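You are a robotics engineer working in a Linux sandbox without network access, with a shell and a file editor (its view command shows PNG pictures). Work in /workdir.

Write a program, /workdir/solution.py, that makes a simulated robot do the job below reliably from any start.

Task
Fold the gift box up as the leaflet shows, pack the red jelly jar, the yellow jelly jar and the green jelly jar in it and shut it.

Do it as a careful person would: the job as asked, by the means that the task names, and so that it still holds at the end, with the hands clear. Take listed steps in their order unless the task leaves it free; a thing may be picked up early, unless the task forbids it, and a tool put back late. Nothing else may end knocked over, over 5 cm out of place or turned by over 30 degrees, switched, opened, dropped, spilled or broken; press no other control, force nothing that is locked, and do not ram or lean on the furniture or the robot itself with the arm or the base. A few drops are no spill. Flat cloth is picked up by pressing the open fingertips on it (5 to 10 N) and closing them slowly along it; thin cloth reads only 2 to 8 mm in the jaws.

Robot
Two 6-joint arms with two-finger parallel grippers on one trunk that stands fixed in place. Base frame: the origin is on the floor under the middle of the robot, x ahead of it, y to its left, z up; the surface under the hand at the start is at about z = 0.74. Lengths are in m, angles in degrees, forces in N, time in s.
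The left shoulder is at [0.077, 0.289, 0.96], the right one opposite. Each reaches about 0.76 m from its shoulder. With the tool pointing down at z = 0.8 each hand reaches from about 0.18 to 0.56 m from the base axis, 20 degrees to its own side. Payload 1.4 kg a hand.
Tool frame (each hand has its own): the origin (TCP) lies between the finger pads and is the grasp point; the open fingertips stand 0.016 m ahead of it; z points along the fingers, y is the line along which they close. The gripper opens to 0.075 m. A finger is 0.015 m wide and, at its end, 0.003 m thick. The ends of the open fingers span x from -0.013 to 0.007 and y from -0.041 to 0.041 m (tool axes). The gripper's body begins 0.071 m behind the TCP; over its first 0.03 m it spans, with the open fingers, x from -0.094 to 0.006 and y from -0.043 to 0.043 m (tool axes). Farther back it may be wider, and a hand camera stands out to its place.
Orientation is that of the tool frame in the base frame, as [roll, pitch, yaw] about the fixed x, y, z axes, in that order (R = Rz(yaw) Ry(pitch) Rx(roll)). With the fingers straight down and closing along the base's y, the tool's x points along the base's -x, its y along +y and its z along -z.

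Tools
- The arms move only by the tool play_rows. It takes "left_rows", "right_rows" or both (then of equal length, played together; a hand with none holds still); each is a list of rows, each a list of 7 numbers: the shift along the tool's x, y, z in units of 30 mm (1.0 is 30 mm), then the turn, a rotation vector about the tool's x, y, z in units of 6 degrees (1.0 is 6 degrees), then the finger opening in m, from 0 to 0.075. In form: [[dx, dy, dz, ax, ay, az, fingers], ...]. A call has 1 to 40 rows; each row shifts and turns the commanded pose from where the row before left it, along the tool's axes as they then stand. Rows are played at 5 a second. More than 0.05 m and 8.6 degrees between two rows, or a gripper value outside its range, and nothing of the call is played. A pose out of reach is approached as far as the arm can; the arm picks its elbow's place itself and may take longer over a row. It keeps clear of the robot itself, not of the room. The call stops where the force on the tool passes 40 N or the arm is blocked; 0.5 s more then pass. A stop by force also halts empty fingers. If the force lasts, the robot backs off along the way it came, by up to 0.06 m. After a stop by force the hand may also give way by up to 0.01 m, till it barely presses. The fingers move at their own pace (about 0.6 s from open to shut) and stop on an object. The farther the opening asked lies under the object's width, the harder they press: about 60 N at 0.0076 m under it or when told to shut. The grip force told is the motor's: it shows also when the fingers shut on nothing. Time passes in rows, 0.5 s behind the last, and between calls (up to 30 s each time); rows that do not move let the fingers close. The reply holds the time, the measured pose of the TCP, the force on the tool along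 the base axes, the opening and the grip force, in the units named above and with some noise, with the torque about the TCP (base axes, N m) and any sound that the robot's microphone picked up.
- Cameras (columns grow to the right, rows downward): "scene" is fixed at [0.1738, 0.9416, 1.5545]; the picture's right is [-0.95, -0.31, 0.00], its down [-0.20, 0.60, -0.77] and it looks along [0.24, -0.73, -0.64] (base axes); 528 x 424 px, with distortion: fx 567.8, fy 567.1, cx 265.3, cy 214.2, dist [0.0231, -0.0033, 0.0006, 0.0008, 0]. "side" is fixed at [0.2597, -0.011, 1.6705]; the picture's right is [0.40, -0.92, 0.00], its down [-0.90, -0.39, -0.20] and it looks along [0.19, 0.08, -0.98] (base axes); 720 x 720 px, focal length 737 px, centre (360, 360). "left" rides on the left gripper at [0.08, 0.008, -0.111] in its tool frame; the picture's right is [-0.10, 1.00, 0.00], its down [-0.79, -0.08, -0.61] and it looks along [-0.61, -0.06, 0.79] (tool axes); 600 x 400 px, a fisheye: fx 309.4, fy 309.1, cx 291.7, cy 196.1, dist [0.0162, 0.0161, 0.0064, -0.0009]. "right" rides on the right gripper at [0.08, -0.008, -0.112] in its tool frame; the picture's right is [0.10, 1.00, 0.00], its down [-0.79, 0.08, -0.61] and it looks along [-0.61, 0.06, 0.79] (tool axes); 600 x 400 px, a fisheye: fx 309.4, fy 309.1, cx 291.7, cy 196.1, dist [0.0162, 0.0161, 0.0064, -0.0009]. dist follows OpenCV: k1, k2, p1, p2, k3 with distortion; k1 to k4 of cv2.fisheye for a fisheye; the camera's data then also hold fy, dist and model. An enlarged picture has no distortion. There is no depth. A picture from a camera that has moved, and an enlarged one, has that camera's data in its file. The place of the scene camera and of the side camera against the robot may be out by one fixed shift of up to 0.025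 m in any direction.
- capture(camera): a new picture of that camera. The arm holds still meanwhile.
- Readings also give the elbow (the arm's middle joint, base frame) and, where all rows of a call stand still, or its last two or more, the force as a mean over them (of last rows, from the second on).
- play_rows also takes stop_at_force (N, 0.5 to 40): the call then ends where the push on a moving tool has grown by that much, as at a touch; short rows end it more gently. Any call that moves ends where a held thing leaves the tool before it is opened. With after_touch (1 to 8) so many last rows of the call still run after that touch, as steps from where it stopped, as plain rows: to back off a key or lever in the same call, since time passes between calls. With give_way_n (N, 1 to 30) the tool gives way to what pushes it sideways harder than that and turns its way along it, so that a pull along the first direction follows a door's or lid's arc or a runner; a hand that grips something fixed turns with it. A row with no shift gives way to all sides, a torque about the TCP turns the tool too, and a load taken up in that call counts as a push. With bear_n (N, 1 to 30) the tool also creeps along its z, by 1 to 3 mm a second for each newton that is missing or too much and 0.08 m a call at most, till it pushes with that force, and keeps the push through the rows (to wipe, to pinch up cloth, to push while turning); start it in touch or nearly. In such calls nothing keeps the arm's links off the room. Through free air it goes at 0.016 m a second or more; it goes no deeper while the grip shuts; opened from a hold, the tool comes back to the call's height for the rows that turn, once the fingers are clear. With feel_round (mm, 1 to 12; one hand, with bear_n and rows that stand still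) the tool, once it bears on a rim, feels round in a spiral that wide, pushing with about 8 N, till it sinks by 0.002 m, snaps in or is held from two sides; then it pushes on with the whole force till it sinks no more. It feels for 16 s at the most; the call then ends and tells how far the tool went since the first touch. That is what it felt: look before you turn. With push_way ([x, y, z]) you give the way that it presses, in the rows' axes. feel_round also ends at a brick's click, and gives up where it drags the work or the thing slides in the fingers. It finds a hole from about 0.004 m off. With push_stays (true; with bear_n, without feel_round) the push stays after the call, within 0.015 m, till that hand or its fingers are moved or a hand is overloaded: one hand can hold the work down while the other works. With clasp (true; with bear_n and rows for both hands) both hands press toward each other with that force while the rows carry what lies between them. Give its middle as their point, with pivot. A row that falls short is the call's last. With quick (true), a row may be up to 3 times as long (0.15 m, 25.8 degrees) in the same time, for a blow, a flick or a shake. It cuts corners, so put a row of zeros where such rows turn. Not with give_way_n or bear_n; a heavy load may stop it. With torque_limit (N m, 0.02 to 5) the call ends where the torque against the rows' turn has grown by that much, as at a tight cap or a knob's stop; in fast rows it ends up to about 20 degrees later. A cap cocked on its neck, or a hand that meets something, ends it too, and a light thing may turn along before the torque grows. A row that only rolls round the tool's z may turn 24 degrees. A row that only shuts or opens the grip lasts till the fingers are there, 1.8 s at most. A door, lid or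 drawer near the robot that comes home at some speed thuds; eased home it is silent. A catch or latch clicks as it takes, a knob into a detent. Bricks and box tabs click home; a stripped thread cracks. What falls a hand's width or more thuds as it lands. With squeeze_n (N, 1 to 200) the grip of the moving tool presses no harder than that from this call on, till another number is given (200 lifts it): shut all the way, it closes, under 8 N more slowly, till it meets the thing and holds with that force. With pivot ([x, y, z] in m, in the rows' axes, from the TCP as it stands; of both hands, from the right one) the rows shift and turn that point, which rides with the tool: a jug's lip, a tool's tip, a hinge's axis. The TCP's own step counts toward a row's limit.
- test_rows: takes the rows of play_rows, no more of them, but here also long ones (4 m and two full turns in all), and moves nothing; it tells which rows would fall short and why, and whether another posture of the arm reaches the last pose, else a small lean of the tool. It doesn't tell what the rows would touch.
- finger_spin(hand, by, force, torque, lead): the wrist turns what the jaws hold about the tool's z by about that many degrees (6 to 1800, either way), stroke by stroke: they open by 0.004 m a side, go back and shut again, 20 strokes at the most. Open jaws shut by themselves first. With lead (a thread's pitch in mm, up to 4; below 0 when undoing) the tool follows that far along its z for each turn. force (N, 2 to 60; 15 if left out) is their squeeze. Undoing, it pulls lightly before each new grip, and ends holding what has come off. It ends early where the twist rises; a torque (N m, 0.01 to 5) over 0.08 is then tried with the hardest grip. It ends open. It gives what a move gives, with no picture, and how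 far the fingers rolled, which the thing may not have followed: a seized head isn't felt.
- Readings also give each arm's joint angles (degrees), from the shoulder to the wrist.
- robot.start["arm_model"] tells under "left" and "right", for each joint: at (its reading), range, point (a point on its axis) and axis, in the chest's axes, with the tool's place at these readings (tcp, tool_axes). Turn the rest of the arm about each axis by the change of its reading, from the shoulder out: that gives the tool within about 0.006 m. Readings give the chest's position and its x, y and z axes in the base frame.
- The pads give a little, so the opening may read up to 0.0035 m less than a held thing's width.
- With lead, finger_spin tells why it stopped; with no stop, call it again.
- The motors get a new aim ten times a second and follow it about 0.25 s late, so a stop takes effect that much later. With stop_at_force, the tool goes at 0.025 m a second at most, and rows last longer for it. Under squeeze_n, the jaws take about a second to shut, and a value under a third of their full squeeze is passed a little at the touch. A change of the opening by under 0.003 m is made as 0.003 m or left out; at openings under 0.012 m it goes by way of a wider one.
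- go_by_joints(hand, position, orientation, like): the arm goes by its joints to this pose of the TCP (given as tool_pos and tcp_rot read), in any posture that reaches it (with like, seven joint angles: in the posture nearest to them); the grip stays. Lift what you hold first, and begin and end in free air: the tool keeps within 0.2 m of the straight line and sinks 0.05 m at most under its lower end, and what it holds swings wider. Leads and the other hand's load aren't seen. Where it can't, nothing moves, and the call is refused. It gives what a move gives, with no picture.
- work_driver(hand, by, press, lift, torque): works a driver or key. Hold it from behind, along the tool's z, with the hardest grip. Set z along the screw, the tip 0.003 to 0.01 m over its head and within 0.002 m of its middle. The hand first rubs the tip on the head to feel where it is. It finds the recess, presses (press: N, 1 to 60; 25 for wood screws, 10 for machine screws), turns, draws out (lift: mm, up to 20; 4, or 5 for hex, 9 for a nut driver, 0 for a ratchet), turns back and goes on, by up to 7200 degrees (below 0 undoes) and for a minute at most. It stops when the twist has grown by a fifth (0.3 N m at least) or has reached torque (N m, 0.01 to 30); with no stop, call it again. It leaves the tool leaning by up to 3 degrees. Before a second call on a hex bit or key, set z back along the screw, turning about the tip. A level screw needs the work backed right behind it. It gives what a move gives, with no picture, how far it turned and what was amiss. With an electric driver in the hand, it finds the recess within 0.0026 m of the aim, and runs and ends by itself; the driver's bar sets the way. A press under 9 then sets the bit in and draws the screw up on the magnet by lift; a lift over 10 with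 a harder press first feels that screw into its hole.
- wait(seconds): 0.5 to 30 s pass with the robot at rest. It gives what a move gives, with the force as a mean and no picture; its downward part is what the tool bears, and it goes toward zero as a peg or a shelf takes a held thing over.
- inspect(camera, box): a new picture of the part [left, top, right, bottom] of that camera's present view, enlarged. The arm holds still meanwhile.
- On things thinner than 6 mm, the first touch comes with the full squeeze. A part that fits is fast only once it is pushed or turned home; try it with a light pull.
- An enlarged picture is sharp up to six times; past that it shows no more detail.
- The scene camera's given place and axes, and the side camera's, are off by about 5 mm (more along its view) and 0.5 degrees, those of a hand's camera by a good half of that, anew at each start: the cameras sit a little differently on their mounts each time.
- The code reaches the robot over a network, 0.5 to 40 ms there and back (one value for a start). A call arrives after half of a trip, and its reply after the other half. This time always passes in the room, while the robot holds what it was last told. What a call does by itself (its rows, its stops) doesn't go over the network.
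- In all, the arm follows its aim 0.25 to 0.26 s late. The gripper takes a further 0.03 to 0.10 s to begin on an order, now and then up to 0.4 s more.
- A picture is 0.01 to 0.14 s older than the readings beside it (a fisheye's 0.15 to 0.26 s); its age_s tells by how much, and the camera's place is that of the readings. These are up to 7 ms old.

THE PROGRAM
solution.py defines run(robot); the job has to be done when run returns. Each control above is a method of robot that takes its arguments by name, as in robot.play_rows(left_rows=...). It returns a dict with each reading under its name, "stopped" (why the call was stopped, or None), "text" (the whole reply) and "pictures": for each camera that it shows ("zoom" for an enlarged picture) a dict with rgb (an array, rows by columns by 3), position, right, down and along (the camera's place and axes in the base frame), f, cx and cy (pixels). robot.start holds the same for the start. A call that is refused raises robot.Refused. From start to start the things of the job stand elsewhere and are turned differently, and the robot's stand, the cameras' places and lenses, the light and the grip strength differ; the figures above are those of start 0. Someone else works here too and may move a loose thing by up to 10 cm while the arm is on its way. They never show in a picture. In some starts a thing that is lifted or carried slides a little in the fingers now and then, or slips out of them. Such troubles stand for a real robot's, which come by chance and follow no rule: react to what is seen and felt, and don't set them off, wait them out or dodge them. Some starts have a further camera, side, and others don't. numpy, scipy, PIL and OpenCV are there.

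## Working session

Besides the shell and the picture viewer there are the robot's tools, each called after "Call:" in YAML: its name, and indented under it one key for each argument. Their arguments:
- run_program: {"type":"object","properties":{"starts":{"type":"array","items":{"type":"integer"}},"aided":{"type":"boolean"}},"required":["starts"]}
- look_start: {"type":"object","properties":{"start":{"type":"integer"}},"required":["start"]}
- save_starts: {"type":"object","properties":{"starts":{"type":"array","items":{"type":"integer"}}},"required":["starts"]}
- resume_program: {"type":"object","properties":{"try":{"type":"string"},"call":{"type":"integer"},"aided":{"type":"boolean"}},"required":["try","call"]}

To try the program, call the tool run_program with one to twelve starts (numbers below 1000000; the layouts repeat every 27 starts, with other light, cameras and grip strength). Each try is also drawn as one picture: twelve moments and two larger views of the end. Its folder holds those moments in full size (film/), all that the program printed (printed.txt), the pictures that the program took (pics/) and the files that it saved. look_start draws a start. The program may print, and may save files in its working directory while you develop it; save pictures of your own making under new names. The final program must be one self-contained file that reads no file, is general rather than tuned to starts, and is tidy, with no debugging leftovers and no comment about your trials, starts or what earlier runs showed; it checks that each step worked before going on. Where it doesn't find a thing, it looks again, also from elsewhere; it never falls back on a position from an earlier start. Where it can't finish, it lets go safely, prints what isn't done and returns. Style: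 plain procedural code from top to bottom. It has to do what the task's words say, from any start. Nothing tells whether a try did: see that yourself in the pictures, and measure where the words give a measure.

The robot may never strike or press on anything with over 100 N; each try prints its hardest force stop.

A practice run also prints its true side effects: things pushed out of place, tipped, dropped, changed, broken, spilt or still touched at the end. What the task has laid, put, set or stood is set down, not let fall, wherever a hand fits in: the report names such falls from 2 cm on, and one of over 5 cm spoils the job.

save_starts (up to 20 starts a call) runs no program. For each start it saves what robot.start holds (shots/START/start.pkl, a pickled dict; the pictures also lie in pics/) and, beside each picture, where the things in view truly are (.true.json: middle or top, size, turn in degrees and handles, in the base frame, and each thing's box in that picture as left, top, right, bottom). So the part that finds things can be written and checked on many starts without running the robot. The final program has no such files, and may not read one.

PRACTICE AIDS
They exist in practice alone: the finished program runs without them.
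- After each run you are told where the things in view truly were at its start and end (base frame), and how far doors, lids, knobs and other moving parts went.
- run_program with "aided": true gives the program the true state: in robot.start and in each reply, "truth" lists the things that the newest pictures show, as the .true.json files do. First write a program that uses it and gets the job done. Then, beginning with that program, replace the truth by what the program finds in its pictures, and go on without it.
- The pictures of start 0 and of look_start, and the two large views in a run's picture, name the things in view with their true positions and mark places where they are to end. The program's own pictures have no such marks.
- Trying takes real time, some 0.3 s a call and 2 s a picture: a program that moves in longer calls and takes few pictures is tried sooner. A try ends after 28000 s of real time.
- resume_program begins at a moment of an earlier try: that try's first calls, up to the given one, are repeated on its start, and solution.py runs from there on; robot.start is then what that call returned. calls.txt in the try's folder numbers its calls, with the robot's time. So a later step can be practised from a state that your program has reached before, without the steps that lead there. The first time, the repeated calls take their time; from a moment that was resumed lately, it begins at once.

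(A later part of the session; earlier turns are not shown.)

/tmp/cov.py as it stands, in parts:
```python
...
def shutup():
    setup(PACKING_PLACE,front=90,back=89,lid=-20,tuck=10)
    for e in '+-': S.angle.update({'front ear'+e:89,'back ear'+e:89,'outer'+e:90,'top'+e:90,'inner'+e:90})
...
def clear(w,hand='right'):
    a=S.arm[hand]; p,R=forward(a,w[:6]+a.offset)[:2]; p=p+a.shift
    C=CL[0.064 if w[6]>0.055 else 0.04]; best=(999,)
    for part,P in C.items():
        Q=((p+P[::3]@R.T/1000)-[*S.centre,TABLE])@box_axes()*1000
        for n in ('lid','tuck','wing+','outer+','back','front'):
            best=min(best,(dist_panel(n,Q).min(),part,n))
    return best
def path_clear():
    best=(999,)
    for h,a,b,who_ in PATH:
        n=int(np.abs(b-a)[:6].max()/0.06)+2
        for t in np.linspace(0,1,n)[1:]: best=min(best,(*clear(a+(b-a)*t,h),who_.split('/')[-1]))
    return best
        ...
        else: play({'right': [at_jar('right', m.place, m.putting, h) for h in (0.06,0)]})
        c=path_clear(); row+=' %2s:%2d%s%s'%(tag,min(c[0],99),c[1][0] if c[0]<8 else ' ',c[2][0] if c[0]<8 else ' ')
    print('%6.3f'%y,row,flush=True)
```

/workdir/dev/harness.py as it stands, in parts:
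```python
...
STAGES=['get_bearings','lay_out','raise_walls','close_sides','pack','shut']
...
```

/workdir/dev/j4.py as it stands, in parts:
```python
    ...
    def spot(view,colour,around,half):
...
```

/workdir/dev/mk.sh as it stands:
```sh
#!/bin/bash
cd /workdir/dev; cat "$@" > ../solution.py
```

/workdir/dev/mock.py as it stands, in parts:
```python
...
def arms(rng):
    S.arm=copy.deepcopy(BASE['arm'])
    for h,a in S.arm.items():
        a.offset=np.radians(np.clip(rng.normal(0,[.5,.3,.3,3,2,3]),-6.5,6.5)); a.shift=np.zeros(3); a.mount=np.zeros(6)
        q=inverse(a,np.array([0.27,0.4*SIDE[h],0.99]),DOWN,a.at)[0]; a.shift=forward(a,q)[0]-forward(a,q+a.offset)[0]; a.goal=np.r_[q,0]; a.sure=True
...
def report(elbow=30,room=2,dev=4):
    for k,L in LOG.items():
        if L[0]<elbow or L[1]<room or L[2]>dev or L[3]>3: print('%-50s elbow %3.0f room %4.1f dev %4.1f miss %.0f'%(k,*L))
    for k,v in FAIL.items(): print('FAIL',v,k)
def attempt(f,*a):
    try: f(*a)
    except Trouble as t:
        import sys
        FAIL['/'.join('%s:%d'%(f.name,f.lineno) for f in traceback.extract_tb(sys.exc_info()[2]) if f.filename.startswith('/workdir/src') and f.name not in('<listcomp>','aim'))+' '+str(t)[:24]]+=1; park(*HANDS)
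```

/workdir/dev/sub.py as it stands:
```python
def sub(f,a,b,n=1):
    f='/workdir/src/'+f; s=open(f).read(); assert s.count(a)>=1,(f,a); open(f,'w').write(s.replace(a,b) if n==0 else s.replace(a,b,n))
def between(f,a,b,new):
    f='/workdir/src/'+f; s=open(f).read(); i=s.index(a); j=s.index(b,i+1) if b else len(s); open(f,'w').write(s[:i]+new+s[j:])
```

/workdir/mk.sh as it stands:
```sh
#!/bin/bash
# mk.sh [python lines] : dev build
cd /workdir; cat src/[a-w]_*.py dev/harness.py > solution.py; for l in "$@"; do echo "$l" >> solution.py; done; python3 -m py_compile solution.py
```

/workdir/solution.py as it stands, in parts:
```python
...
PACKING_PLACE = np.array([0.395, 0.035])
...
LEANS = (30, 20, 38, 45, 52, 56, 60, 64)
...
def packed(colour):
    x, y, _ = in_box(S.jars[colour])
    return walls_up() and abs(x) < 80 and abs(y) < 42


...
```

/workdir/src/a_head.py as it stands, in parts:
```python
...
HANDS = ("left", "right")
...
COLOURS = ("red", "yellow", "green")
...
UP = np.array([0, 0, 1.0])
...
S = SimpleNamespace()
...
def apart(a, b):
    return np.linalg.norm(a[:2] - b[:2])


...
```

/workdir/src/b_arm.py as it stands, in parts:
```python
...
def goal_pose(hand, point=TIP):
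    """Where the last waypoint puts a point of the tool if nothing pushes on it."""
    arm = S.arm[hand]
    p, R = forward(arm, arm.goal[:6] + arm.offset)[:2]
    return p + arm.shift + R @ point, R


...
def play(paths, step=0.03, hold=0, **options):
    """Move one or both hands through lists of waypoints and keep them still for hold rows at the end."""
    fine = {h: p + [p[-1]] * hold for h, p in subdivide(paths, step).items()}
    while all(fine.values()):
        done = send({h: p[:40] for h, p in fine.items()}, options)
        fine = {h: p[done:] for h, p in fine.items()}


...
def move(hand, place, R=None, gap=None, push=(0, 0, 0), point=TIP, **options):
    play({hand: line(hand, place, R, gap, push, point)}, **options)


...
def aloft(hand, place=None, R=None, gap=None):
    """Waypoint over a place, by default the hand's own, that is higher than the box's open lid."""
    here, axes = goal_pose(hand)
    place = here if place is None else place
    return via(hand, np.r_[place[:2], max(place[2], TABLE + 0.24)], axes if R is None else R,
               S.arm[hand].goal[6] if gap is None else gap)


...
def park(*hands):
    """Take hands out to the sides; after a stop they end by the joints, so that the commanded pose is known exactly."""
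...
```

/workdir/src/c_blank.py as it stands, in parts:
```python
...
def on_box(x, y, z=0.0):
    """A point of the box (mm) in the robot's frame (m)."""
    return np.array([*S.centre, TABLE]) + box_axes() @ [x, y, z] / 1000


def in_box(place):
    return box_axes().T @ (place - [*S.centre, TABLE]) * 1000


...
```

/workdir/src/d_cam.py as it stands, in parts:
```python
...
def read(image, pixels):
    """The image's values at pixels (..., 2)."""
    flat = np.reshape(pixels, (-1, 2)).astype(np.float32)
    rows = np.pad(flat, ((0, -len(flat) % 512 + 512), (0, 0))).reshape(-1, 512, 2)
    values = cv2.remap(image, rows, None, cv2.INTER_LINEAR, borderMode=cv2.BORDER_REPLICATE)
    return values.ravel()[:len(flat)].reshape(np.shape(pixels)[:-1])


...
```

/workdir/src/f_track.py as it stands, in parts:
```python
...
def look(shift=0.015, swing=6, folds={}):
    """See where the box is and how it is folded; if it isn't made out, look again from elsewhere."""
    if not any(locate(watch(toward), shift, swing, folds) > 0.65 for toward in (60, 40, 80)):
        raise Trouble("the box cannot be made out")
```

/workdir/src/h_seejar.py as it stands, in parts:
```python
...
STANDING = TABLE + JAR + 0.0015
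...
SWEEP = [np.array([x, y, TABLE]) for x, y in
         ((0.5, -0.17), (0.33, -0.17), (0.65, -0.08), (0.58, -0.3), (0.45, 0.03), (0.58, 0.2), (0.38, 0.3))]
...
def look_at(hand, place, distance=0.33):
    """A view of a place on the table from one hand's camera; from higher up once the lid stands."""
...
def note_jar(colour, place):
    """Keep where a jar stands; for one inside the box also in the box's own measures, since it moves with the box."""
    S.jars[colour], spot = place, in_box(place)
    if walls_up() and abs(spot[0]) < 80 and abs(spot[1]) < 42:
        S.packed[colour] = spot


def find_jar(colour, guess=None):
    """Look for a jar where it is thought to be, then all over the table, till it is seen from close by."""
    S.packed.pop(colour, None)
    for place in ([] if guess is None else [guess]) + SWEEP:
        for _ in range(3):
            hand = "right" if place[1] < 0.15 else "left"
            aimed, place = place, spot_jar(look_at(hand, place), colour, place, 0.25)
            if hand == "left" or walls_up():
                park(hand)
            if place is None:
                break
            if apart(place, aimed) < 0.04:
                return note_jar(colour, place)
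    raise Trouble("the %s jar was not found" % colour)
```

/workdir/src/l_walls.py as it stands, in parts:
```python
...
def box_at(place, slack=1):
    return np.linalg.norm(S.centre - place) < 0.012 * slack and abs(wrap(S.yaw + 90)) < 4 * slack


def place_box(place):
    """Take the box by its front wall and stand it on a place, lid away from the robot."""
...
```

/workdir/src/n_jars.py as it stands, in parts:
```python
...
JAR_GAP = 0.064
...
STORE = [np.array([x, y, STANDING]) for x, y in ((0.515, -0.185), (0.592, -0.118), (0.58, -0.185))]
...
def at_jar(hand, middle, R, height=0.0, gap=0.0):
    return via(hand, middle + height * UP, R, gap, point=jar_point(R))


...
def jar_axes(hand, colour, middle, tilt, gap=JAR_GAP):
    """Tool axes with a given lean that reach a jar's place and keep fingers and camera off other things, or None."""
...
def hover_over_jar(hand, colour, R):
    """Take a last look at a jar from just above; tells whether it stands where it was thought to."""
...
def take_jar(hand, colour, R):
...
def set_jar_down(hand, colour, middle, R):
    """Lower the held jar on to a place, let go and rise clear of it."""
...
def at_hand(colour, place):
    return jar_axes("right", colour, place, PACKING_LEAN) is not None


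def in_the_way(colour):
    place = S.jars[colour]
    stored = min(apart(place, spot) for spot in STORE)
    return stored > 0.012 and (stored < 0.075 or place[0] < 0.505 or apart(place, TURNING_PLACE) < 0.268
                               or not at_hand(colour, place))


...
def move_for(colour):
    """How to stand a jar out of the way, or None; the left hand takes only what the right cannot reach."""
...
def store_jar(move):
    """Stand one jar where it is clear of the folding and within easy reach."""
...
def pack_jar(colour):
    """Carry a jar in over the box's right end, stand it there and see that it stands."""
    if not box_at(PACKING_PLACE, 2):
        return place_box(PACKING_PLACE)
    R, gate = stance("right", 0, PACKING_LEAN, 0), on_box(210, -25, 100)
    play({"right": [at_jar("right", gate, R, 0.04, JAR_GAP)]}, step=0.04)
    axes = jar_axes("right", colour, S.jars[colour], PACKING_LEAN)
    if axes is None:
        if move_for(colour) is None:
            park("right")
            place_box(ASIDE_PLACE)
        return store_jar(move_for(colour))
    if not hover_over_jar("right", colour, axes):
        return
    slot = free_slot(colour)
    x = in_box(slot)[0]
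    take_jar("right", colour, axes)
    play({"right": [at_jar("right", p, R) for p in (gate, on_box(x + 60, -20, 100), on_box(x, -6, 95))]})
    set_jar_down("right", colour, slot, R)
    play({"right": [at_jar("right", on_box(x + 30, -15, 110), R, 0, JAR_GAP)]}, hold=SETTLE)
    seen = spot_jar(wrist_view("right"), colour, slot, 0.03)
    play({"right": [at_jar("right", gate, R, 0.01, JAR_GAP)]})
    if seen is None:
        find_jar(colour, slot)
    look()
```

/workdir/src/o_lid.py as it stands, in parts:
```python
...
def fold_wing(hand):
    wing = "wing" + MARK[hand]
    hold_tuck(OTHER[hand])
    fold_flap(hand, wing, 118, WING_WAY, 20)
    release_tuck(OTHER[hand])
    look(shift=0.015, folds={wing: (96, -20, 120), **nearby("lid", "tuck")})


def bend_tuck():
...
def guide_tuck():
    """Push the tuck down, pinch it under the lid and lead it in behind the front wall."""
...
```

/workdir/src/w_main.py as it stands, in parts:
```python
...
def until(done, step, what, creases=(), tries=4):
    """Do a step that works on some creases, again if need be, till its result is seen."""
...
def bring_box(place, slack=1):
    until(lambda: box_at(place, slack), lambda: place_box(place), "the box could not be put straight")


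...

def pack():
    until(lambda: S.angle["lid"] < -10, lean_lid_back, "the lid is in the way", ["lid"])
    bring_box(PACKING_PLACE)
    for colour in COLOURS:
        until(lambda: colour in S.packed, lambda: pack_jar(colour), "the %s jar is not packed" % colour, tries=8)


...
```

```bash
cd /workdir && cat > /tmp/e3.py <<'EOF'
exec(open('/workdir/dev/sub.py').read())
sub('n_jars.py','''    if not box_at(PACKING_PLACE, 2):
        return place_box(PACKING_PLACE)
''','')
sub('n_jars.py','''    if axes is None:
        if move_for(colour) is None:
            park("right")
            place_box(ASIDE_PLACE)
        return store_jar(move_for(colour))
    if not hover_over_jar("right", colour, axes):
''','''    if axes is None or not hover_over_jar("right", colour, axes):
''')
sub('h_seejar.py','abs(spot[0]) < 80 and abs(spot[1]) < 42','abs(spot[0]) < 88 and abs(spot[1]) < 51')
sub('w_main.py','''def pack():
''','''def bring_jar_in(colour):
    """Pack a jar; one that has got near the lid or far off goes back to the store first, with the box set aside."""
    if S.jars[colour][1] > -0.1 or not at_hand(colour, S.jars[colour]):
        park("right")
        bring_box(ASIDE_PLACE)
        until(lambda: not in_the_way(colour), lambda: store_jar(move_for(colour)), "the %s jar is out of reach" % colour)
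        park("right")
    bring_box(PACKING_PLACE, 2)
    pack_jar(colour)


def pack():
''')
sub('w_main.py','lambda: pack_jar(colour)','lambda: bring_jar_in(colour)')
EOF
python3 /tmp/e3.py && cat > dev/cov2.py <<'EOF'
__name__='x'
exec(open('/workdir/dev/cov.py').read())
for s in range(12):
    arms(np.random.default_rng(s)); shutup(); S.jars={}
    attempt(place_box,ASIDE_PLACE); attempt(place_box,PACKING_PLACE)
    S.centre=np.array([0.448,0.045]); S.yaw=-56; attempt(place_box,PACKING_PLACE)
report()
arms(np.random.default_rng(0))
for a in S.arm.values(): a.offset*=0.3; a.shift*=0.3
for y in np.arange(0.005,-0.2,-0.025):
    row=''
    for x in np.arange(0.42,0.70,0.025):
        shutup(); p=np.array([x,y,STANDING]); S.jars={'red':p}; b=in_box(p)
        if abs(b[0])<112 and abs(b[1])<73: row+='    #   '; continue
        park('right')
        if not (y>-0.1 or not at_hand('red',p)): row+='    h   '; continue
        S.centre=ASIDE_PLACE; m=move_for('red')
        if m is None: row+='   none '; continue
        PATH.clear(); g=p; axes=m.taking
        play({'right':[at_jar('right', g - 0.04 * axes[:, 2], axes, h, JAR_GAP) for h in (0.1, -0.058 * axes[2, 2])]})
        play({'right':[at_jar('right',g,axes,h,JAR_GAP) for h in (0.045,0.02,0)]})
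        play({'right':[at_jar('right',g,axes,h) for h in (0,0.03,0.06)]})
        play({'right': [at_jar('right', m.place, m.putting, h) for h in (0.06,0)]}); park('right')
        c=path_clear(); row+=' %2s:%2d%s%s'%(m.tilt,min(c[0],99),c[1][0] if c[0]<8 else ' ',c[2][0] if c[0]<8 else ' ')
    print('%6.3f'%y,row,flush=True)
shutup()
for p in SWEEP+STORE+[on_box(x,0,20) for x in (-48,0,48)]:
    PATH.clear(); hand='right' if p[1]<0.15 else 'left'
    wrist_view=lambda h: None
    look_at(hand,p); park(hand); print(p,path_clear())
EOF
time python3 dev/cov2.py
```

```text
place_box:144/hold_front:121                       elbow  96 room  1.5 dev  0.0 miss 0
place_box:153/park:281                             elbow  96 room  2.0 dev  0.0 miss 0
 0.005     #       #    45:12   45:14     none  30:18   30:27   38:39   38:60   45:72   52:70   60:78  
-0.020     #       #    30: 3pw 30: 6pw 20:21   30:15   30:34   30:56   38:66   45:77   52:84   56:92  
-0.045     #       #    30:20   30:24   30:31   30:37   30:44   30:63   38:72   38:94   45:99   52:99  
-0.070     #       #    30:34   30:45   30:54   30:59   30:64   30:72   30:92   38:99   45:99   52:99  
-0.095  30:69   30:60   30:59   30:67   30:77   30:82   30:86   30:90   30:99   38:99   45:99   52:99  
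-0.120  30:90   30:85   30:85   30:90   30:99      h       h       h       h    38:99   38:99   45:99  
-0.145     h       h    30:99   30:99      h       h       h       h       h       h    38:99   45:99  
-0.170     h       h       h       h       h       h       h       h       h       h    38:99   45:99  
-0.195     h       h       h       h       h       h       h       h       h       h    38:99   45:99  
[ 0.5  -0.17  0.74] (np.float64(166.3590805991897), 'finger', 'wing+', 'look_at:72')
[ 0.33 -0.17  0.74] (np.float64(199.6083645642111), 'finger', 'front', 'park:281')
[ 0.65 -0.08  0.74] (np.float64(80.96386688245013), 'finger', 'tuck', 'look_at:72')
[ 0.58 -0.3   0.74] (np.float64(178.12078726092886), 'finger', 'wing+', 'look_at:72')
[0.45 0.03 0.74] (np.float64(134.13165857809747), 'finger', 'tuck', 'look_at:72')
[0.58 0.2  0.74] (np.float64(99.31336901262478), 'finger', 'lid', 'look_at:72')
[0.38 0.3  0.74] (np.float64(200.49122744168005), 'finger', 'front', 'park:281')
[ 0.515 -0.185  0.761] (np.float64(176.7875732049556), 'finger', 'wing+', 'look_at:72')
[ 0.592 -0.118  0.761] (np.float64(111.63248275268299), 'finger', 'lid', 'look_at:72')
[ 0.58  -0.185  0.761] (np.float64(146.07576639850535), 'finger', 'lid', 'look_at:72')
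[0.395 0.083 0.76 ] (np.float64(156.2618238258887), 'finger', 'tuck', 'park:281')
[0.395 0.035 0.76 ] (np.float64(179.13730689480002), 'finger', 'tuck', 'park:281')
[ 0.395 -0.013  0.76 ] (np.float64(188.66951992625533), 'finger', 'front', 'park:281')
real	0m56.643s
user	0m55.221s
sys	0m0.171s
```

```bash
cd /workdir && cat > dev/x13.py <<'EOF'
def displace(colour,to):
    old=S.jars[colour].copy(); to=np.array([*to,STANDING])
    for tilt in LEANS:
        a,b=jar_axes('right',colour,old,tilt),jar_axes('right',colour,to,tilt,0.05)
        if a is not None and b is not None: break
    else: print('cannot displace',colour); return
    print('displace',colour,old,to,tilt)
    for _ in range(4):
        if hover_over_jar('right',colour,a): break
    take_jar('right',colour,a); play({'right':[at_jar('right',to,b,0.06)]}); set_jar_down('right',colour,to,b)
    play({'right':[aloft('right')]}); park('right'); S.jars[colour]=old
def x():
    S.packed=getattr(S,'packed',{})
    print({c:np.round(p,3) for c,p in S.jars.items()})
    until(lambda: S.angle["lid"] < -10, lean_lid_back, "the lid is in the way", ["lid"])
    bring_box(PACKING_PLACE)
    until(lambda: 'red' in S.packed, lambda: bring_jar_in('red'), "red", tries=8)
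    bring_box(ASIDE_PLACE)
    far=max(COLOURS[1:],key=lambda c:S.jars[c][0]+S.jars[c][1]); near=[c for c in COLOURS[1:] if c!=far][0]
    displace(far,TO[0]); displace(near,TO[1])
    bring_box(PACKING_PLACE)
def y():
    pack()
def z():
    bring_box(PACKING_PLACE, 2)
    for hand in HANDS[::-1]: fold_wing(hand)
    bend_tuck(); guide_tuck(); move("right", goal_pose("right")[0] + 0.07 * UP); look(shift=0.015, folds={"lid": (90, 0, 93), "tuck": (90, 30, 100)})
    until(lid_shut, shut_lid, "the lid is not shut", ["lid", "tuck"])
STAGES[4:]=['x','y','z']
TO=[(0.53,-0.055),(0.47,-0.118)]
EOF
./mk.sh "$(cat dev/x13.py)"
```

```text
(no output)
```

Call:
resume_program:
  try: "125_start293"
  call: 474
  aided: true

```text
start 293: the program ran to its end; ended at 967 s after 40 calls; force stops 0; side effects: none; picture: runs/129_start293/film.png
truly, at the start (base frame, m): gift box middle [0.412, 0.128, 0.741], turned -95.0 degrees; red jelly jar middle [0.345, -0.113, 0.761], turned 53.0 degrees; gift box inside top [0.416, 0.128, 0.742], turned -95.0 degrees; yellow jelly jar middle [0.459, -0.099, 0.761], turned -148.0 degrees; green jelly jar middle [0.479, -0.187, 0.761], turned 122.0 degrees; gift box right inner wall middle [0.397, -0.053, 0.741], turned to -0.0 degrees (shut 90.0, open 0.0); gift box front wall middle [0.333, 0.134, 0.741], turned to -0.0 degrees (shut 90.0, open 0.0); gift box right wall top middle [0.399, -0.023, 0.741], turned to -0.0 degrees (shut 90.0, open 0.0); gift box left front ear middle [0.343, 0.245, 0.741], turned to -0.0 degrees (shut 90.0, open 0.0); gift box right front ear middle [0.325, 0.024, 0.741], turned to -0.0 degrees (shut 90.0, open 0.0); gift box right outer wall middle [0.402, 0.008, 0.741],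 turned to 0.0 degrees (shut 90.0, open 0.0); gift box left outer wall middle [0.422, 0.247, 0.741], turned to 0.0 degrees (shut 90.0, open 0.0); gift box left wall top middle [0.424, 0.279, 0.741], turned to -0.0 degrees (shut 90.0, open 0.0); gift box right back ear middle [0.481, 0.011, 0.741], turned to -0.0 degrees (shut 90.0, open 0.0); gift box back wall middle [0.492, 0.121, 0.741], turned to 0.0 degrees (shut 90.0, open 0.0); gift box left inner wall middle [0.427, 0.309, 0.741], turned to -0.0 degrees (shut 90.0, open 0.0)
truly, at the end (base frame, m): gift box middle [0.392, 0.166, 0.741], turned -89.0 degrees; red jelly jar middle [0.39, 0.212, 0.763], turned 125.0 degrees; yellow jelly jar middle [0.63, -0.197, 0.761], turned -156.0 degrees; green jelly jar middle [0.516, -0.178, 0.761], turned 123.0 degrees; gift box left wall top middle [0.392, 0.255, 0.799], turned to 89.7 degrees (shut 90.0, open 0.0); gift box left lid wing middle [0.461, 0.27, 0.847], turned to 1.2 degrees (shut 90.0, open 0.0); gift box left outer wall middle [0.392, 0.257, 0.77], turned to 89.5 degrees (shut 90.0, open 0.0); gift box left inner wall middle [0.392, 0.252, 0.771], turned to 89.6 degrees (shut 90.0, open 0.0); gift box left back ear middle [0.421, 0.255, 0.769], turned to 89.4 degrees (shut 90.0, open 0.0); gift box tuck flap middle [0.485, 0.167, 0.918], turned to 8.1 degrees (shut 90.0, open 0.0); gift box front wall middle [0.341, 0.165, 0.77], turned to 89.9 degrees (shut 90.0, open 0.0); gift box lid middle [0.462, 0.166, 0.846], turned to -19.8 degrees (shut 90.0, open 0.0); gift box back wall middle [0.444, 0.166, 0.77], turned to 89.3 degrees (shut 90.0, open 0.0); gift box right wall top middle [0.393, 0.077, 0.799], turned to 88.7 degrees (shut 90.0, open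 0.0); gift box right inner wall middle [0.393, 0.08, 0.771], turned to 90.6 degrees (shut 90.0, open 0.0); gift box right outer wall middle [0.393, 0.075, 0.77], turned to 89.5 degrees (shut 90.0, open 0.0)
truly, parts that move: gift box right inner wall turns from 90 (shut) to 0 (open) degrees: -0 at the start, -0 to 90.6 on the way, 90.6 at the end; gift box front wall turns from 90 (shut) to 0 (open) degrees: -0 at the start, -0 to 89.9 on the way, 89.9 at the end; gift box right wall top turns from 90 (shut) to 0 (open) degrees: -0 at the start, -0 to 88.7 on the way, 88.7 at the end; gift box left front ear turns from 90 (shut) to 0 (open) degrees: -0 at the start, -0 to 89.4 on the way, 89.4 at the end; gift box right front ear turns from 90 (shut) to 0 (open) degrees: -0 at the start, -0 to 89.4 on the way, 89.4 at the end; gift box right outer wall turns from 90 (shut) to 0 (open) degrees: 0 at the start, 0 to 89.5 on the way, 89.5 at the end; gift box left outer wall turns from 90 (shut) to 0 (open) degrees: 0 at the start, 0 to 89.5 on the way, 89.5 at the end; gift box left wall top turns from 90 (shut) to 0 (open) degrees: -0 at the start, -0 to 89.8 on the way, 89.7 at the end
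 @505 t948
displace yellow [ 0.592 -0.118  0.761] [ 0.53  -0.055  0.761] 30
#34 jar yellow 0.04 seen [ 0.591 -0.12   0.76 ] true [ 0.594 -0.115  0.761] err [-2.3 -5.4] 0
NOT DONE: the right hand missed the yellow jar ['run', 'x', 'displace', 'take_jar']
fr=90 bk=89 lid=-20 tuck=8 frE+=89 bkE+=89 wing+=0 outer+=90 top+=89 inner+=91 frE-=89 bkE-=89 wing-=1 outer-=90 top-=90 inner-=90
cpu 2 real 48
```

```bash
cd /workdir && python3 - <<'EOF'
s=open('dev/x13.py').read()
s=s.replace("def displace(colour,to):\n    old=S.jars[colour].copy(); to","""def displace(colour,to):
    old=S.jars[colour].copy()
    until(lambda: apart(S.jars[colour],np.array(to))<0.005, lambda: displace1(colour,to), 'displace', tries=6)
    S.jars[colour]=old
def displace1(colour,to):
    old=S.jars[colour].copy(); to""")
s=s.replace("""    for _ in range(4):
        if hover_over_jar('right',colour,a): break
""","""    if not hover_over_jar('right',colour,a): return
""")
s=s.replace("park('right'); S.jars[colour]=old","park('right')")
open('dev/x13.py','w').write(s)
EOF
./mk.sh "$(cat dev/x13.py)"; cut -c1-200 runs/129_start293/printed.txt
```

```text
resumed 125_start293_474 883.9_261.3_404.0_995.1_273.2_-394.0_991.6 883.9_261.3_404.0_995.0_273.3_-393.8_991.5
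{'red': array([ 0.58 , -0.185,  0.762]), 'yellow': array([ 0.592, -0.118,  0.762]), 'green': array([ 0.515, -0.185,  0.762])}
#30 jar red 0.04 seen [ 0.578 -0.187  0.759] true [ 0.581 -0.182  0.761] err [-3.1 -5.2] 0
#32 pack_jar bkE+=89 | c [398.  37.] -89.6 |  | err [-0.3  0.8] -0.0 bkE+-3 sh 0.99 
      @492 t923
#33 place_box  | c [394. 162.] -89.7 | fr=90 | err [ 0.9 -0.3] -0.1 bkE+-3 sh 1.00 
      @505 t948
displace yellow [ 0.592 -0.118  0.761] [ 0.53  -0.055  0.761] 30
#34 jar yellow 0.04 seen [ 0.591 -0.12   0.76 ] true [ 0.594 -0.115  0.761] err [-2.3 -5.4] 0
NOT DONE: the right hand missed the yellow jar ['run', 'x', 'displace', 'take_jar']
fr=90 bk=89 lid=-20 tuck=8 frE+=89 bkE+=89 wing+=0 outer+=90 top+=89 inner+=91 frE-=89 bkE-=89 wing-=1 outer-=90 top-=90 inner-=90
cpu 2 real 48
                                                                                                                                                                                                        
```

Call:
resume_program:
  try: "125_start293"
  call: 474
  aided: true

```text
start 293: the program ran to its end; ended at 1548 s after 326 calls; force stops 0; side effects: none; picture: runs/130_start293/film.png
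truly, at the start (base frame, m): gift box middle [0.412, 0.128, 0.741], turned -95.0 degrees; red jelly jar middle [0.345, -0.113, 0.761], turned 53.0 degrees; gift box inside top [0.416, 0.128, 0.742], turned -95.0 degrees; yellow jelly jar middle [0.459, -0.099, 0.761], turned -148.0 degrees; green jelly jar middle [0.479, -0.187, 0.761], turned 122.0 degrees; gift box right inner wall middle [0.397, -0.053, 0.741], turned to -0.0 degrees (shut 90.0, open 0.0); gift box front wall middle [0.333, 0.134, 0.741], turned to -0.0 degrees (shut 90.0, open 0.0); gift box right wall top middle [0.399, -0.023, 0.741], turned to -0.0 degrees (shut 90.0, open 0.0); gift box left front ear middle [0.343, 0.245, 0.741], turned to -0.0 degrees (shut 90.0, open 0.0); gift box right front ear middle [0.325, 0.024, 0.741], turned to -0.0 degrees (shut 90.0, open 0.0); gift box right outer wall middle [0.402, 0.008, 0.741], turned to 0.0 degrees (shut 90.0, open 0.0); gift box left outer wall middle [0.422, 0.247, 0.741], turned to 0.0 degrees (shut 90.0, open 0.0); gift box left wall top middle [0.424, 0.279, 0.741], turned to -0.0 degrees (shut 90.0, open 0.0); gift box right back ear middle [0.481, 0.011, 0.741], turned to -0.0 degrees (shut 90.0, open 0.0); gift box back wall middle [0.492, 0.121, 0.741], turned to 0.0 degrees (shut 90.0, open 0.0); gift box left inner wall middle [0.427, 0.309, 0.741], turned to -0.0 degrees (shut 90.0, open 0.0)
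truly, at the end (base frame, m): gift box middle [0.405, 0.04, 0.741], turned -86.0 degrees; red jelly jar middle [0.398, 0.085, 0.763], turned 128.0 degrees; gift box inside top [0.409, 0.04, 0.742], turned -86.0 degrees; yellow jelly jar middle [0.402, 0.042, 0.763], turned -72.0 degrees; green jelly jar middle [0.401, 0.0, 0.763], turned 141.0 degrees; gift box left wall top middle [0.399, 0.128, 0.799], turned to 89.6 degrees (shut 90.0, open 0.0); gift box left outer wall middle [0.398, 0.131, 0.77], turned to 89.5 degrees (shut 90.0, open 0.0); gift box left inner wall middle [0.399, 0.126, 0.771], turned to 89.7 degrees (shut 90.0, open 0.0); gift box left lid wing middle [0.399, 0.119, 0.776], turned to 99.1 degrees (shut 90.0, open 0.0); gift box right wall top middle [0.411, -0.049, 0.799], turned to 88.6 degrees (shut 90.0, open 0.0); gift box right outer wall middle [0.411, -0.051, 0.77], turned to 89.5 degrees (shut 90.0, open 0.0); gift box right inner wall middle [0.411, -0.046, 0.771], turned to 90.7 degrees (shut 90.0, open 0.0); gift box right lid wing middle [0.41, -0.039, 0.776], turned to 99.1 degrees (shut 90.0, open 0.0); gift box lid middle [0.405, 0.04, 0.797], turned to 91.1 degrees (shut 90.0, open 0.0); gift box front wall middle [0.353, 0.036, 0.77], turned to 89.2 degrees (shut 90.0, open 0.0); gift box tuck flap middle [0.355, 0.036, 0.769], turned to 88.5 degrees (shut 90.0, open 0.0)
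truly, parts that move: gift box right inner wall turns from 90 (shut) to 0 (open) degrees: -0 at the start, -0 to 90.7 on the way, 90.7 at the end; gift box front wall turns from 90 (shut) to 0 (open) degrees: -0 at the start, -0 to 89.9 on the way, 89.2 at the end; gift box right wall top turns from 90 (shut) to 0 (open) degrees: -0 at the start, -0 to 88.7 on the way, 88.6 at the end; gift box left front ear turns from 90 (shut) to 0 (open) degrees: -0 at the start, -0 to 89.4 on the way, 89.4 at the end; gift box right front ear turns from 90 (shut) to 0 (open) degrees: -0 at the start, -0 to 89.4 on the way, 89.4 at the end; gift box right outer wall turns from 90 (shut) to 0 (open) degrees: 0 at the start, 0 to 89.5 on the way, 89.5 at the end; gift box left outer wall turns from 90 (shut) to 0 (open) degrees: 0 at the start, 0 to 89.5 on the way, 89.5 at the end; gift box left wall top turns from 90 (shut) to 0 (open) degrees: -0 at the start, -0 to 89.8 on the way, 89.6 at the end
 measured one']
#87 z lid=70 tuck=104 | c [406.  36.] -86.4 |  | err [-1.9 -0.3] -0.2 bkE+-3 sh 0.99 
      @791 t1522
#88 shut_lid lid=91 tuck=88 | c [406.  36.] -86.4 |  | err [-1.4 -1.1] -0.3 bkE+-3 sh 1.00 
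      @799 t1547
      @799 t1547
DONE
fr=89 bk=89 lid=91 tuck=88 frE+=89 bkE+=90 wing+=99 outer+=90 top+=89 inner+=91 frE-=89 bkE-=89 wing-=99 outer-=90 top-=90 inner-=90
cpu 15 real 401
```

```bash
cd /workdir && cut -c1-200 runs/130_start293/printed.txt | grep -v "^ *@"
```

```text
resumed 125_start293_474 883.9_261.3_404.0_995.1_273.2_-394.0_991.6 883.9_261.3_404.0_995.0_273.3_-393.8_991.5
{'red': array([ 0.58 , -0.185,  0.762]), 'yellow': array([ 0.592, -0.118,  0.762]), 'green': array([ 0.515, -0.185,  0.762])}
#30 jar red 0.04 seen [ 0.578 -0.187  0.759] true [ 0.581 -0.182  0.761] err [-3.1 -5.2] 0
#32 pack_jar bkE+=89 | c [398.  37.] -89.6 |  | err [-0.2  0.9] -0.0 bkE+-3 sh 0.99 
#33 place_box  | c [395. 162.] -90.0 | fr=90 | err [0.4 0.2] 0.2 bkE+-3 sh 1.00 
displace yellow [ 0.592 -0.118  0.761] [ 0.53  -0.055  0.761] 30
#34 jar yellow 0.04 seen [ 0.591 -0.12   0.76 ] true [ 0.594 -0.115  0.761] err [-2.1 -5.7] 0
Trying again, as the right hand missed the yellow jar.
#35 take_stock  | c [395. 162.] -90.0 | fr=90 | err [ 0.7 -0.5] 0.1 bkE+-3 bkE-+4 sh 1.00 
displace yellow [ 0.591 -0.12   0.76 ] [ 0.53  -0.055  0.761] 30
#36 jar yellow 0.04 seen None true [ 0.63  -0.202  0.761] err None 0
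#37 jar yellow 0.25 seen [ 0.626 -0.209  0.762] true [ 0.63  -0.202  0.761] err [-3.8 -7.1] 0
#38 jar yellow 0.25 seen [ 0.624 -0.211  0.763] true [ 0.63  -0.202  0.761] err [-5.8 -9. ] 0
displace yellow [ 0.624 -0.211  0.763] [ 0.53  -0.055  0.761] 30
#39 jar yellow 0.04 seen [ 0.626 -0.208  0.761] true [ 0.63  -0.202  0.761] err [-4.6 -6. ] 0
displace green [ 0.515 -0.185  0.761] [ 0.47  -0.118  0.761] 30
#40 jar green 0.04 seen [ 0.514 -0.187  0.759] true [ 0.516 -0.182  0.761] err [-2.2 -4.5] 0
#41 place_box  | c [401.  37.] -89.4 | fr=90 | err [-0.8  0.5] 0.1 bkE+-3 sh 0.99 
#42 jar yellow 0.04 seen None true [ 0.533 -0.051  0.761] err None 0
#43 jar yellow 0.25 seen None true [ 0.533 -0.051  0.761] err None 0
#44 jar yellow 0.25 seen [ 0.526 -0.061  0.761] true [ 0.533 -0.051  0.761] err [-6.9 -9.3] 0
#45 jar yellow 0.25 seen None true [ 0.533 -0.051  0.761] err None 0
#46 jar yellow 0.25 seen [ 0.522 -0.057  0.762] true [ 0.533 -0.051  0.761] err [-10.9  -5.9] 0
#47 jar yellow 0.25 seen None true [ 0.533 -0.051  0.761] err None 0
#48 jar yellow 0.25 seen None true [ 0.533 -0.051  0.761] err None 0
#49 jar yellow 0.25 seen [ 0.525 -0.066  0.761] true [ 0.533 -0.051  0.761] err [ -8.3 -14.9] 0
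#50 jar yellow 0.25 seen None true [ 0.533 -0.051  0.761] err None 0
#51 jar yellow 0.25 seen None true [ 0.533 -0.051  0.761] err None 0
#52 jar yellow 0.25 seen None true [ 0.533 -0.051  0.761] err None 0
#53 jar yellow 0.25 seen None true [ 0.533 -0.051  0.761] err None 0
Trying again, as the yellow jar was not found.
#54 take_stock  | c [401.  37.] -89.4 | fr=90 | err [-0.8  0.6] 0.1 bkE+-3 sh 0.99 
#55 jar yellow 0.04 seen None true [ 0.533 -0.051  0.761] err None 0
#56 jar yellow 0.25 seen None true [ 0.533 -0.051  0.761] err None 0
#57 jar yellow 0.25 seen [ 0.527 -0.059  0.76 ] true [ 0.533 -0.051  0.761] err [-5.9 -7.8] 0
#58 jar yellow 0.25 seen None true [ 0.533 -0.051  0.761] err None 0
#59 jar yellow 0.25 seen [ 0.522 -0.059  0.762] true [ 0.533 -0.051  0.761] err [-10.8  -7.4] 0
#60 jar yellow 0.25 seen None true [ 0.533 -0.051  0.761] err None 0
#61 jar yellow 0.25 seen None true [ 0.533 -0.051  0.761] err None 0
#62 jar yellow 0.25 seen [ 0.526 -0.066  0.76 ] true [ 0.533 -0.051  0.761] err [ -6.4 -14.4] 0
#63 jar yellow 0.25 seen None true [ 0.533 -0.051  0.761] err None 0
#64 jar yellow 0.25 seen None true [ 0.533 -0.051  0.761] err None 0
#65 jar yellow 0.25 seen None true [ 0.533 -0.051  0.761] err None 0
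#66 jar yellow 0.25 seen None true [ 0.533 -0.051  0.761] err None 0
Trying again, as the yellow jar was not found.
#67 take_stock  | c [401.  37.] -89.4 | fr=90 | err [-0.7  0.7] 0.1 bkE+-3 sh 0.99 
#68 jar yellow 0.04 seen None true [ 0.533 -0.051  0.761] err None 0
#69 jar yellow 0.25 seen None true [ 0.533 -0.051  0.761] err None 0
#70 jar yellow 0.25 seen [ 0.529 -0.06   0.759] true [ 0.533 -0.051  0.761] err [-4.4 -8.8] 0
#72 place_box  | c [395. 162.] -89.9 | fr=90 | err [ 0.7 -0.3] 0.0 bkE+-3 sh 1.00 
#74 place_box  | c [400.  37.] -89.3 |  | err [-0.6  0.3] -0.1 bkE+-3 sh 1.00 
#75 jar yellow 0.04 seen [ 0.592 -0.12   0.76 ] true [ 0.595 -0.117  0.761] err [-2.8 -3.6] 0
#76 jar yellow 0.03 seen [0.398 0.033 0.768] true [0.399 0.038 0.763] err [-1.1 -5.1] 0
#77 pack_jar  | c [400.  37.] -89.3 |  | err [-0.9  0.7] -0.0 bkE+-3 sh 1.00 
#78 jar green 0.04 seen None true [ 0.47  -0.117  0.761] err None 0
#83 pack_jar  | c [403.  36.] -88.1 |  | err [-0.   0.7] 0.2 bkE+-3 sh 0.99 
#84 fold_wing wing+=99 | c [402.  36.] -88.2 |  | err [-0.2  0.9] 0.3 bkE+-3 sh 0.98 
#85 fold_wing wing-=99 | c [402.  36.] -88.1 |  | err [-0.6  0.8] -0.0 bkE+-3 sh 0.99 
#86 bend_tuck lid=-15 tuck=45 | c [404.  36.] -87.5 |  | err [-0.1  0.5] 0.1 bkE+-3 sh 0.99 
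   ! 782 z:2073/guide_tuck:1701 ['stopped in row 6 (right hand): the held thing left the tool; the commanded pose is now the measured one']
#87 z lid=70 tuck=104 | c [406.  36.] -86.4 |  | err [-1.9 -0.3] -0.2 bkE+-3 sh 0.99 
#88 shut_lid lid=91 tuck=88 | c [406.  36.] -86.4 |  | err [-1.4 -1.1] -0.3 bkE+-3 sh 1.00 
DONE
fr=89 bk=89 lid=91 tuck=88 frE+=89 bkE+=90 wing+=99 outer+=90 top+=89 inner+=91 frE-=89 bkE-=89 wing-=99 outer-=90 top-=90 inner-=90
cpu 15 real 401
                                                                                                                                                                                                        
```

```bash
cd /workdir && cat > /tmp/e4.py <<'EOF'
exec(open('/workdir/dev/sub.py').read())
sub('h_seejar.py','till it is seen from close by."""','till it is seen from close by or twice."""')
sub('h_seejar.py','''    S.packed.pop(colour, None)
''','''    S.packed.pop(colour, None)
    sightings = []
''')
sub('h_seejar.py','''            if apart(place, aimed) < 0.04:
                return note_jar(colour, place)
''','''            if any(apart(place, other) < 0.04 for other in [aimed, *sightings]):
                return note_jar(colour, place)
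            sightings.append(place)
''')
EOF
python3 /tmp/e4.py; sed -n '65,110p' src/h_seejar.py; ./mk.sh "$(cat dev/x13.py)" "TO=[(0.545,-0.03),(0.5,-0.1)]"
```

```text
def look_at(hand, place, distance=0.33):
    """A view of a place on the table from one hand's camera; from higher up once the lid stands."""
    shoulder = S.arm[hand].point[0] * [1, 1, 0] + place * UP
    toward, far = bearing(place - shoulder), np.clip(apart(place, shoulder), 0.33, 0.75)
    target, tilt = shoulder + far * turn(UP, toward)[:, 0], np.interp(far, [0.3, 0.45, 0.75], [0, 18, 33])
    if walls_up():
        tilt, distance = min(tilt, 15), 0.42
    play({hand: [aloft(hand), viewpoint(hand, target, toward, tilt, distance, WIDE)]}, step=0.04, hold=SETTLE)
    return wrist_view(hand)


def note_jar(colour, place):
    """Keep where a jar stands; for one inside the box also in the box's own measures, since it moves with the box."""
    S.jars[colour], spot = place, in_box(place)
    if walls_up() and abs(spot[0]) < 88 and abs(spot[1]) < 51:
        S.packed[colour] = spot


def find_jar(colour, guess=None):
    """Look for a jar where it is thought to be, then all over the table, till it is seen from close by or twice."""
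    S.packed.pop(colour, None)
    sightings = []
    for place in ([] if guess is None else [guess]) + SWEEP:
        for _ in range(3):
            hand = "right" if place[1] < 0.15 else "left"
            aimed, place = place, spot_jar(look_at(hand, place), colour, place, 0.25)
            if hand == "left" or walls_up():
                park(hand)
            if place is None:
                break
            if any(apart(place, other) < 0.04 for other in [aimed, *sightings]):
                return note_jar(colour, place)
            sightings.append(place)
    raise Trouble("the %s jar was not found" % colour)
```

Call:
resume_program:
  try: "125_start293"
  call: 474
  aided: true

```text
start 293: the program ran to its end; ended at 1483 s after 288 calls; force stops 0; side effects: none; picture: runs/131_start293/film.png
truly, at the start (base frame, m): gift box middle [0.412, 0.128, 0.741], turned -95.0 degrees; red jelly jar middle [0.345, -0.113, 0.761], turned 53.0 degrees; gift box inside top [0.416, 0.128, 0.742], turned -95.0 degrees; yellow jelly jar middle [0.459, -0.099, 0.761], turned -148.0 degrees; green jelly jar middle [0.479, -0.187, 0.761], turned 122.0 degrees; gift box right inner wall middle [0.397, -0.053, 0.741], turned to -0.0 degrees (shut 90.0, open 0.0); gift box front wall middle [0.333, 0.134, 0.741], turned to -0.0 degrees (shut 90.0, open 0.0); gift box right wall top middle [0.399, -0.023, 0.741], turned to -0.0 degrees (shut 90.0, open 0.0); gift box left front ear middle [0.343, 0.245, 0.741], turned to -0.0 degrees (shut 90.0, open 0.0); gift box right front ear middle [0.325, 0.024, 0.741], turned to -0.0 degrees (shut 90.0, open 0.0); gift box right outer wall middle [0.402, 0.008, 0.741], turned to 0.0 degrees (shut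 90.0, open 0.0); gift box left outer wall middle [0.422, 0.247, 0.741], turned to 0.0 degrees (shut 90.0, open 0.0); gift box left wall top middle [0.424, 0.279, 0.741], turned to -0.0 degrees (shut 90.0, open 0.0); gift box right back ear middle [0.481, 0.011, 0.741], turned to -0.0 degrees (shut 90.0, open 0.0); gift box back wall middle [0.492, 0.121, 0.741], turned to 0.0 degrees (shut 90.0, open 0.0); gift box left inner wall middle [0.427, 0.309, 0.741], turned to -0.0 degrees (shut 90.0, open 0.0)
truly, at the end (base frame, m): gift box middle [0.401, 0.039, 0.741], turned -88.0 degrees; red jelly jar middle [0.399, 0.083, 0.763], turned 126.0 degrees; gift box inside top [0.405, 0.039, 0.742], turned -88.0 degrees; yellow jelly jar middle [0.398, 0.04, 0.763], turned -74.0 degrees; green jelly jar middle [0.401, -0.006, 0.763], turned -160.0 degrees; gift box left wall top middle [0.398, 0.128, 0.799], turned to 89.5 degrees (shut 90.0, open 0.0); gift box left outer wall middle [0.398, 0.13, 0.77], turned to 89.5 degrees (shut 90.0, open 0.0); gift box left inner wall middle [0.398, 0.125, 0.771], turned to 89.8 degrees (shut 90.0, open 0.0); gift box left lid wing middle [0.398, 0.118, 0.776], turned to 99.1 degrees (shut 90.0, open 0.0); gift box right wall top middle [0.403, -0.049, 0.799], turned to 88.5 degrees (shut 90.0, open 0.0); gift box right outer wall middle [0.403, -0.052, 0.77], turned to 89.5 degrees (shut 90.0, open 0.0); gift box right inner wall middle [0.403, -0.047, 0.771], turned to 90.8 degrees (shut 90.0, open 0.0); gift box right lid wing middle [0.402, -0.04, 0.776], turned to 99.1 degrees (shut 90.0, open 0.0); gift box lid middle [0.4, 0.039, 0.797], turned to 91.1 degrees (shut 90.0, open 0.0); gift box front wall middle [0.349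, 0.038, 0.77], turned to 89.1 degrees (shut 90.0, open 0.0); gift box tuck flap middle [0.351, 0.038, 0.769], turned to 88.5 degrees (shut 90.0, open 0.0)
truly, parts that move: gift box right inner wall turns from 90 (shut) to 0 (open) degrees: -0 at the start, -0 to 90.8 on the way, 90.8 at the end; gift box front wall turns from 90 (shut) to 0 (open) degrees: -0 at the start, -0 to 90.2 on the way, 89.1 at the end; gift box right wall top turns from 90 (shut) to 0 (open) degrees: -0 at the start, -0 to 88.7 on the way, 88.5 at the end; gift box left front ear turns from 90 (shut) to 0 (open) degrees: -0 at the start, -0 to 89.4 on the way, 89.4 at the end; gift box right front ear turns from 90 (shut) to 0 (open) degrees: -0 at the start, -0 to 89.4 on the way, 89.4 at the end; gift box right outer wall turns from 90 (shut) to 0 (open) degrees: 0 at the start, 0 to 89.5 on the way, 89.5 at the end; gift box left outer wall turns from 90 (shut) to 0 (open) degrees: 0 at the start, 0 to 89.5 on the way, 89.5 at the end; gift box left wall top turns from 90 (shut) to 0 (open) degrees: -0 at the start, -0 to 89.8 on the way, 89.5 at the end
ed one']
#66 z lid=63 tuck=105 | c [402.  36.] -88.9 |  | err [-2.5 -0.2] -0.0 bkE+-3 sh 0.97 
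      @753 t1457
#67 shut_lid lid=91 tuck=88 | c [402.  36.] -88.8 |  | err [-2.2 -0.6] -0.0 tuck-4 bkE+-3 sh 0.99 
      @761 t1482
      @761 t1482
DONE
fr=89 bk=90 lid=91 tuck=88 frE+=89 bkE+=90 wing+=99 outer+=90 top+=88 inner+=91 frE-=89 bkE-=89 wing-=99 outer-=90 top-=90 inner-=90
cpu 12 real 338
```

```bash
cd /workdir && cut -c1-200 runs/131_start293/printed.txt | grep -v "^ *@"
```

```text
resumed 125_start293_474 883.9_261.3_404.0_995.1_273.2_-394.0_991.6 883.9_261.3_404.0_995.0_273.3_-393.8_991.5
{'red': array([ 0.58 , -0.185,  0.762]), 'yellow': array([ 0.592, -0.118,  0.762]), 'green': array([ 0.515, -0.185,  0.762])}
#30 jar red 0.04 seen [ 0.58  -0.187  0.758] true [ 0.581 -0.182  0.761] err [-1.7 -5.6] 0
#32 pack_jar bkE+=89 | c [398.  37.] -89.6 |  | err [-0.4  0.5] -0.1 bkE+-3 sh 0.99 
#33 place_box  | c [395. 162.] -89.9 | fr=90 | err [0.5 0.2] -0.1 bkE+-3 sh 1.00 
displace yellow [ 0.592 -0.118  0.761] [ 0.545 -0.03   0.761] 30
#34 jar yellow 0.04 seen [ 0.591 -0.12   0.76 ] true [ 0.594 -0.115  0.761] err [-2.5 -5. ] 0
Trying again, as the right hand missed the yellow jar.
#35 take_stock  | c [395. 162.] -89.9 | fr=90 | err [ 1.  -0.4] -0.2 bkE+-3 bkE-+4 sh 1.00 
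displace yellow [ 0.591 -0.12   0.76 ] [ 0.545 -0.03   0.761] 30
#36 jar yellow 0.04 seen None true [ 0.63  -0.202  0.761] err None 0
#37 jar yellow 0.25 seen [ 0.625 -0.209  0.764] true [ 0.63  -0.202  0.761] err [-5.6 -7. ] 0
#38 jar yellow 0.25 seen [ 0.625 -0.211  0.762] true [ 0.63  -0.202  0.761] err [-4.8 -9. ] 0
displace yellow [ 0.625 -0.211  0.762] [ 0.545 -0.03   0.761] 30
#39 jar yellow 0.04 seen [ 0.626 -0.209  0.761] true [ 0.63  -0.202  0.761] err [-4.5 -6.9] 0
displace green [ 0.515 -0.185  0.761] [ 0.5   -0.1    0.761] 30
#40 jar green 0.04 seen [ 0.515 -0.187  0.759] true [ 0.516 -0.182  0.761] err [-1.7 -5.1] 0
#41 place_box  | c [400.  36.] -89.4 | fr=90 | err [-1.2 -0.2] -0.1 bkE+-3 sh 0.99 
#42 jar yellow 0.04 seen None true [ 0.547 -0.025  0.761] err None 0
#43 jar yellow 0.25 seen None true [ 0.547 -0.025  0.761] err None 0
#44 jar yellow 0.25 seen [ 0.538 -0.034  0.762] true [ 0.547 -0.025  0.761] err [-9.1 -9.1] 0
#45 jar yellow 0.25 seen None true [ 0.547 -0.025  0.761] err None 0
#46 jar yellow 0.25 seen None true [ 0.547 -0.025  0.761] err None 0
#47 jar yellow 0.25 seen [ 0.548 -0.034  0.761] true [ 0.547 -0.025  0.761] err [ 0.5 -8.6] 0
#48 place_box  | c [395. 161.] -89.5 |  | err [ 1.  -0.2] -0.0 bkE+-3 sh 1.00 
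#50 place_box  | c [401.  36.] -89.6 |  | err [-1.1  0.3] 0.1 bkE+-3 sh 1.00 
#52 jar yellow 0.03 seen [0.397 0.032 0.768] true [0.398 0.037 0.763] err [-1.  -5.3] 0
#53 pack_jar  | c [401.  36.] -89.6 |  | err [-1.2  0.7] 0.1 bkE+-3 sh 1.00 
#54 jar green 0.04 seen None true [ 0.499 -0.099  0.761] err None 0
#55 jar green 0.25 seen [ 0.494 -0.107  0.761] true [ 0.499 -0.099  0.761] err [-4.2 -8.3] 0
#57 place_box  | c [394. 162.] -90.1 | fr=90 | err [ 0.6 -0.3] -0.0 bkE+-3 sh 1.00 
#59 place_box  | c [401.  37.] -89.3 |  | err [-0.4  0.4] 0.1 bkE+-3 sh 1.00 
#60 jar green 0.04 seen [ 0.513 -0.192  0.759] true [ 0.515 -0.186  0.761] err [-2.3 -5.4] 0
#62 pack_jar  | c [401.  37.] -89.3 |  | err [-0.2  0.7] 0.1 bkE+-3 sh 1.00 
#63 fold_wing wing+=99 | c [401.  37.] -89.5 |  | err [-0.4  0.7] -0.1 bkE+-3 sh 0.98 
#64 fold_wing wing-=99 | c [400.  37.] -89.7 |  | err [-1.1  1. ] -0.1 bkE+-3 sh 0.98 
#65 bend_tuck lid=-15 tuck=44 | c [401.  36.] -89.3 |  | err [-1.1  0.9] 0.0 bkE+-3 sh 0.99 
   ! 744 z:2075/guide_tuck:1703 ['stopped in row 6 (right hand): the held thing left the tool; the commanded pose is now the measured one']
#66 z lid=63 tuck=105 | c [402.  36.] -88.9 |  | err [-2.5 -0.2] -0.0 bkE+-3 sh 0.97 
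#67 shut_lid lid=91 tuck=88 | c [402.  36.] -88.8 |  | err [-2.2 -0.6] -0.0 tuck-4 bkE+-3 sh 0.99 
DONE
fr=89 bk=90 lid=91 tuck=88 frE+=89 bkE+=90 wing+=99 outer+=90 top+=88 inner+=91 frE-=89 bkE-=89 wing-=99 outer-=90 top-=90 inner-=90
cpu 12 real 338
                                                                                                                                                                                                        
```

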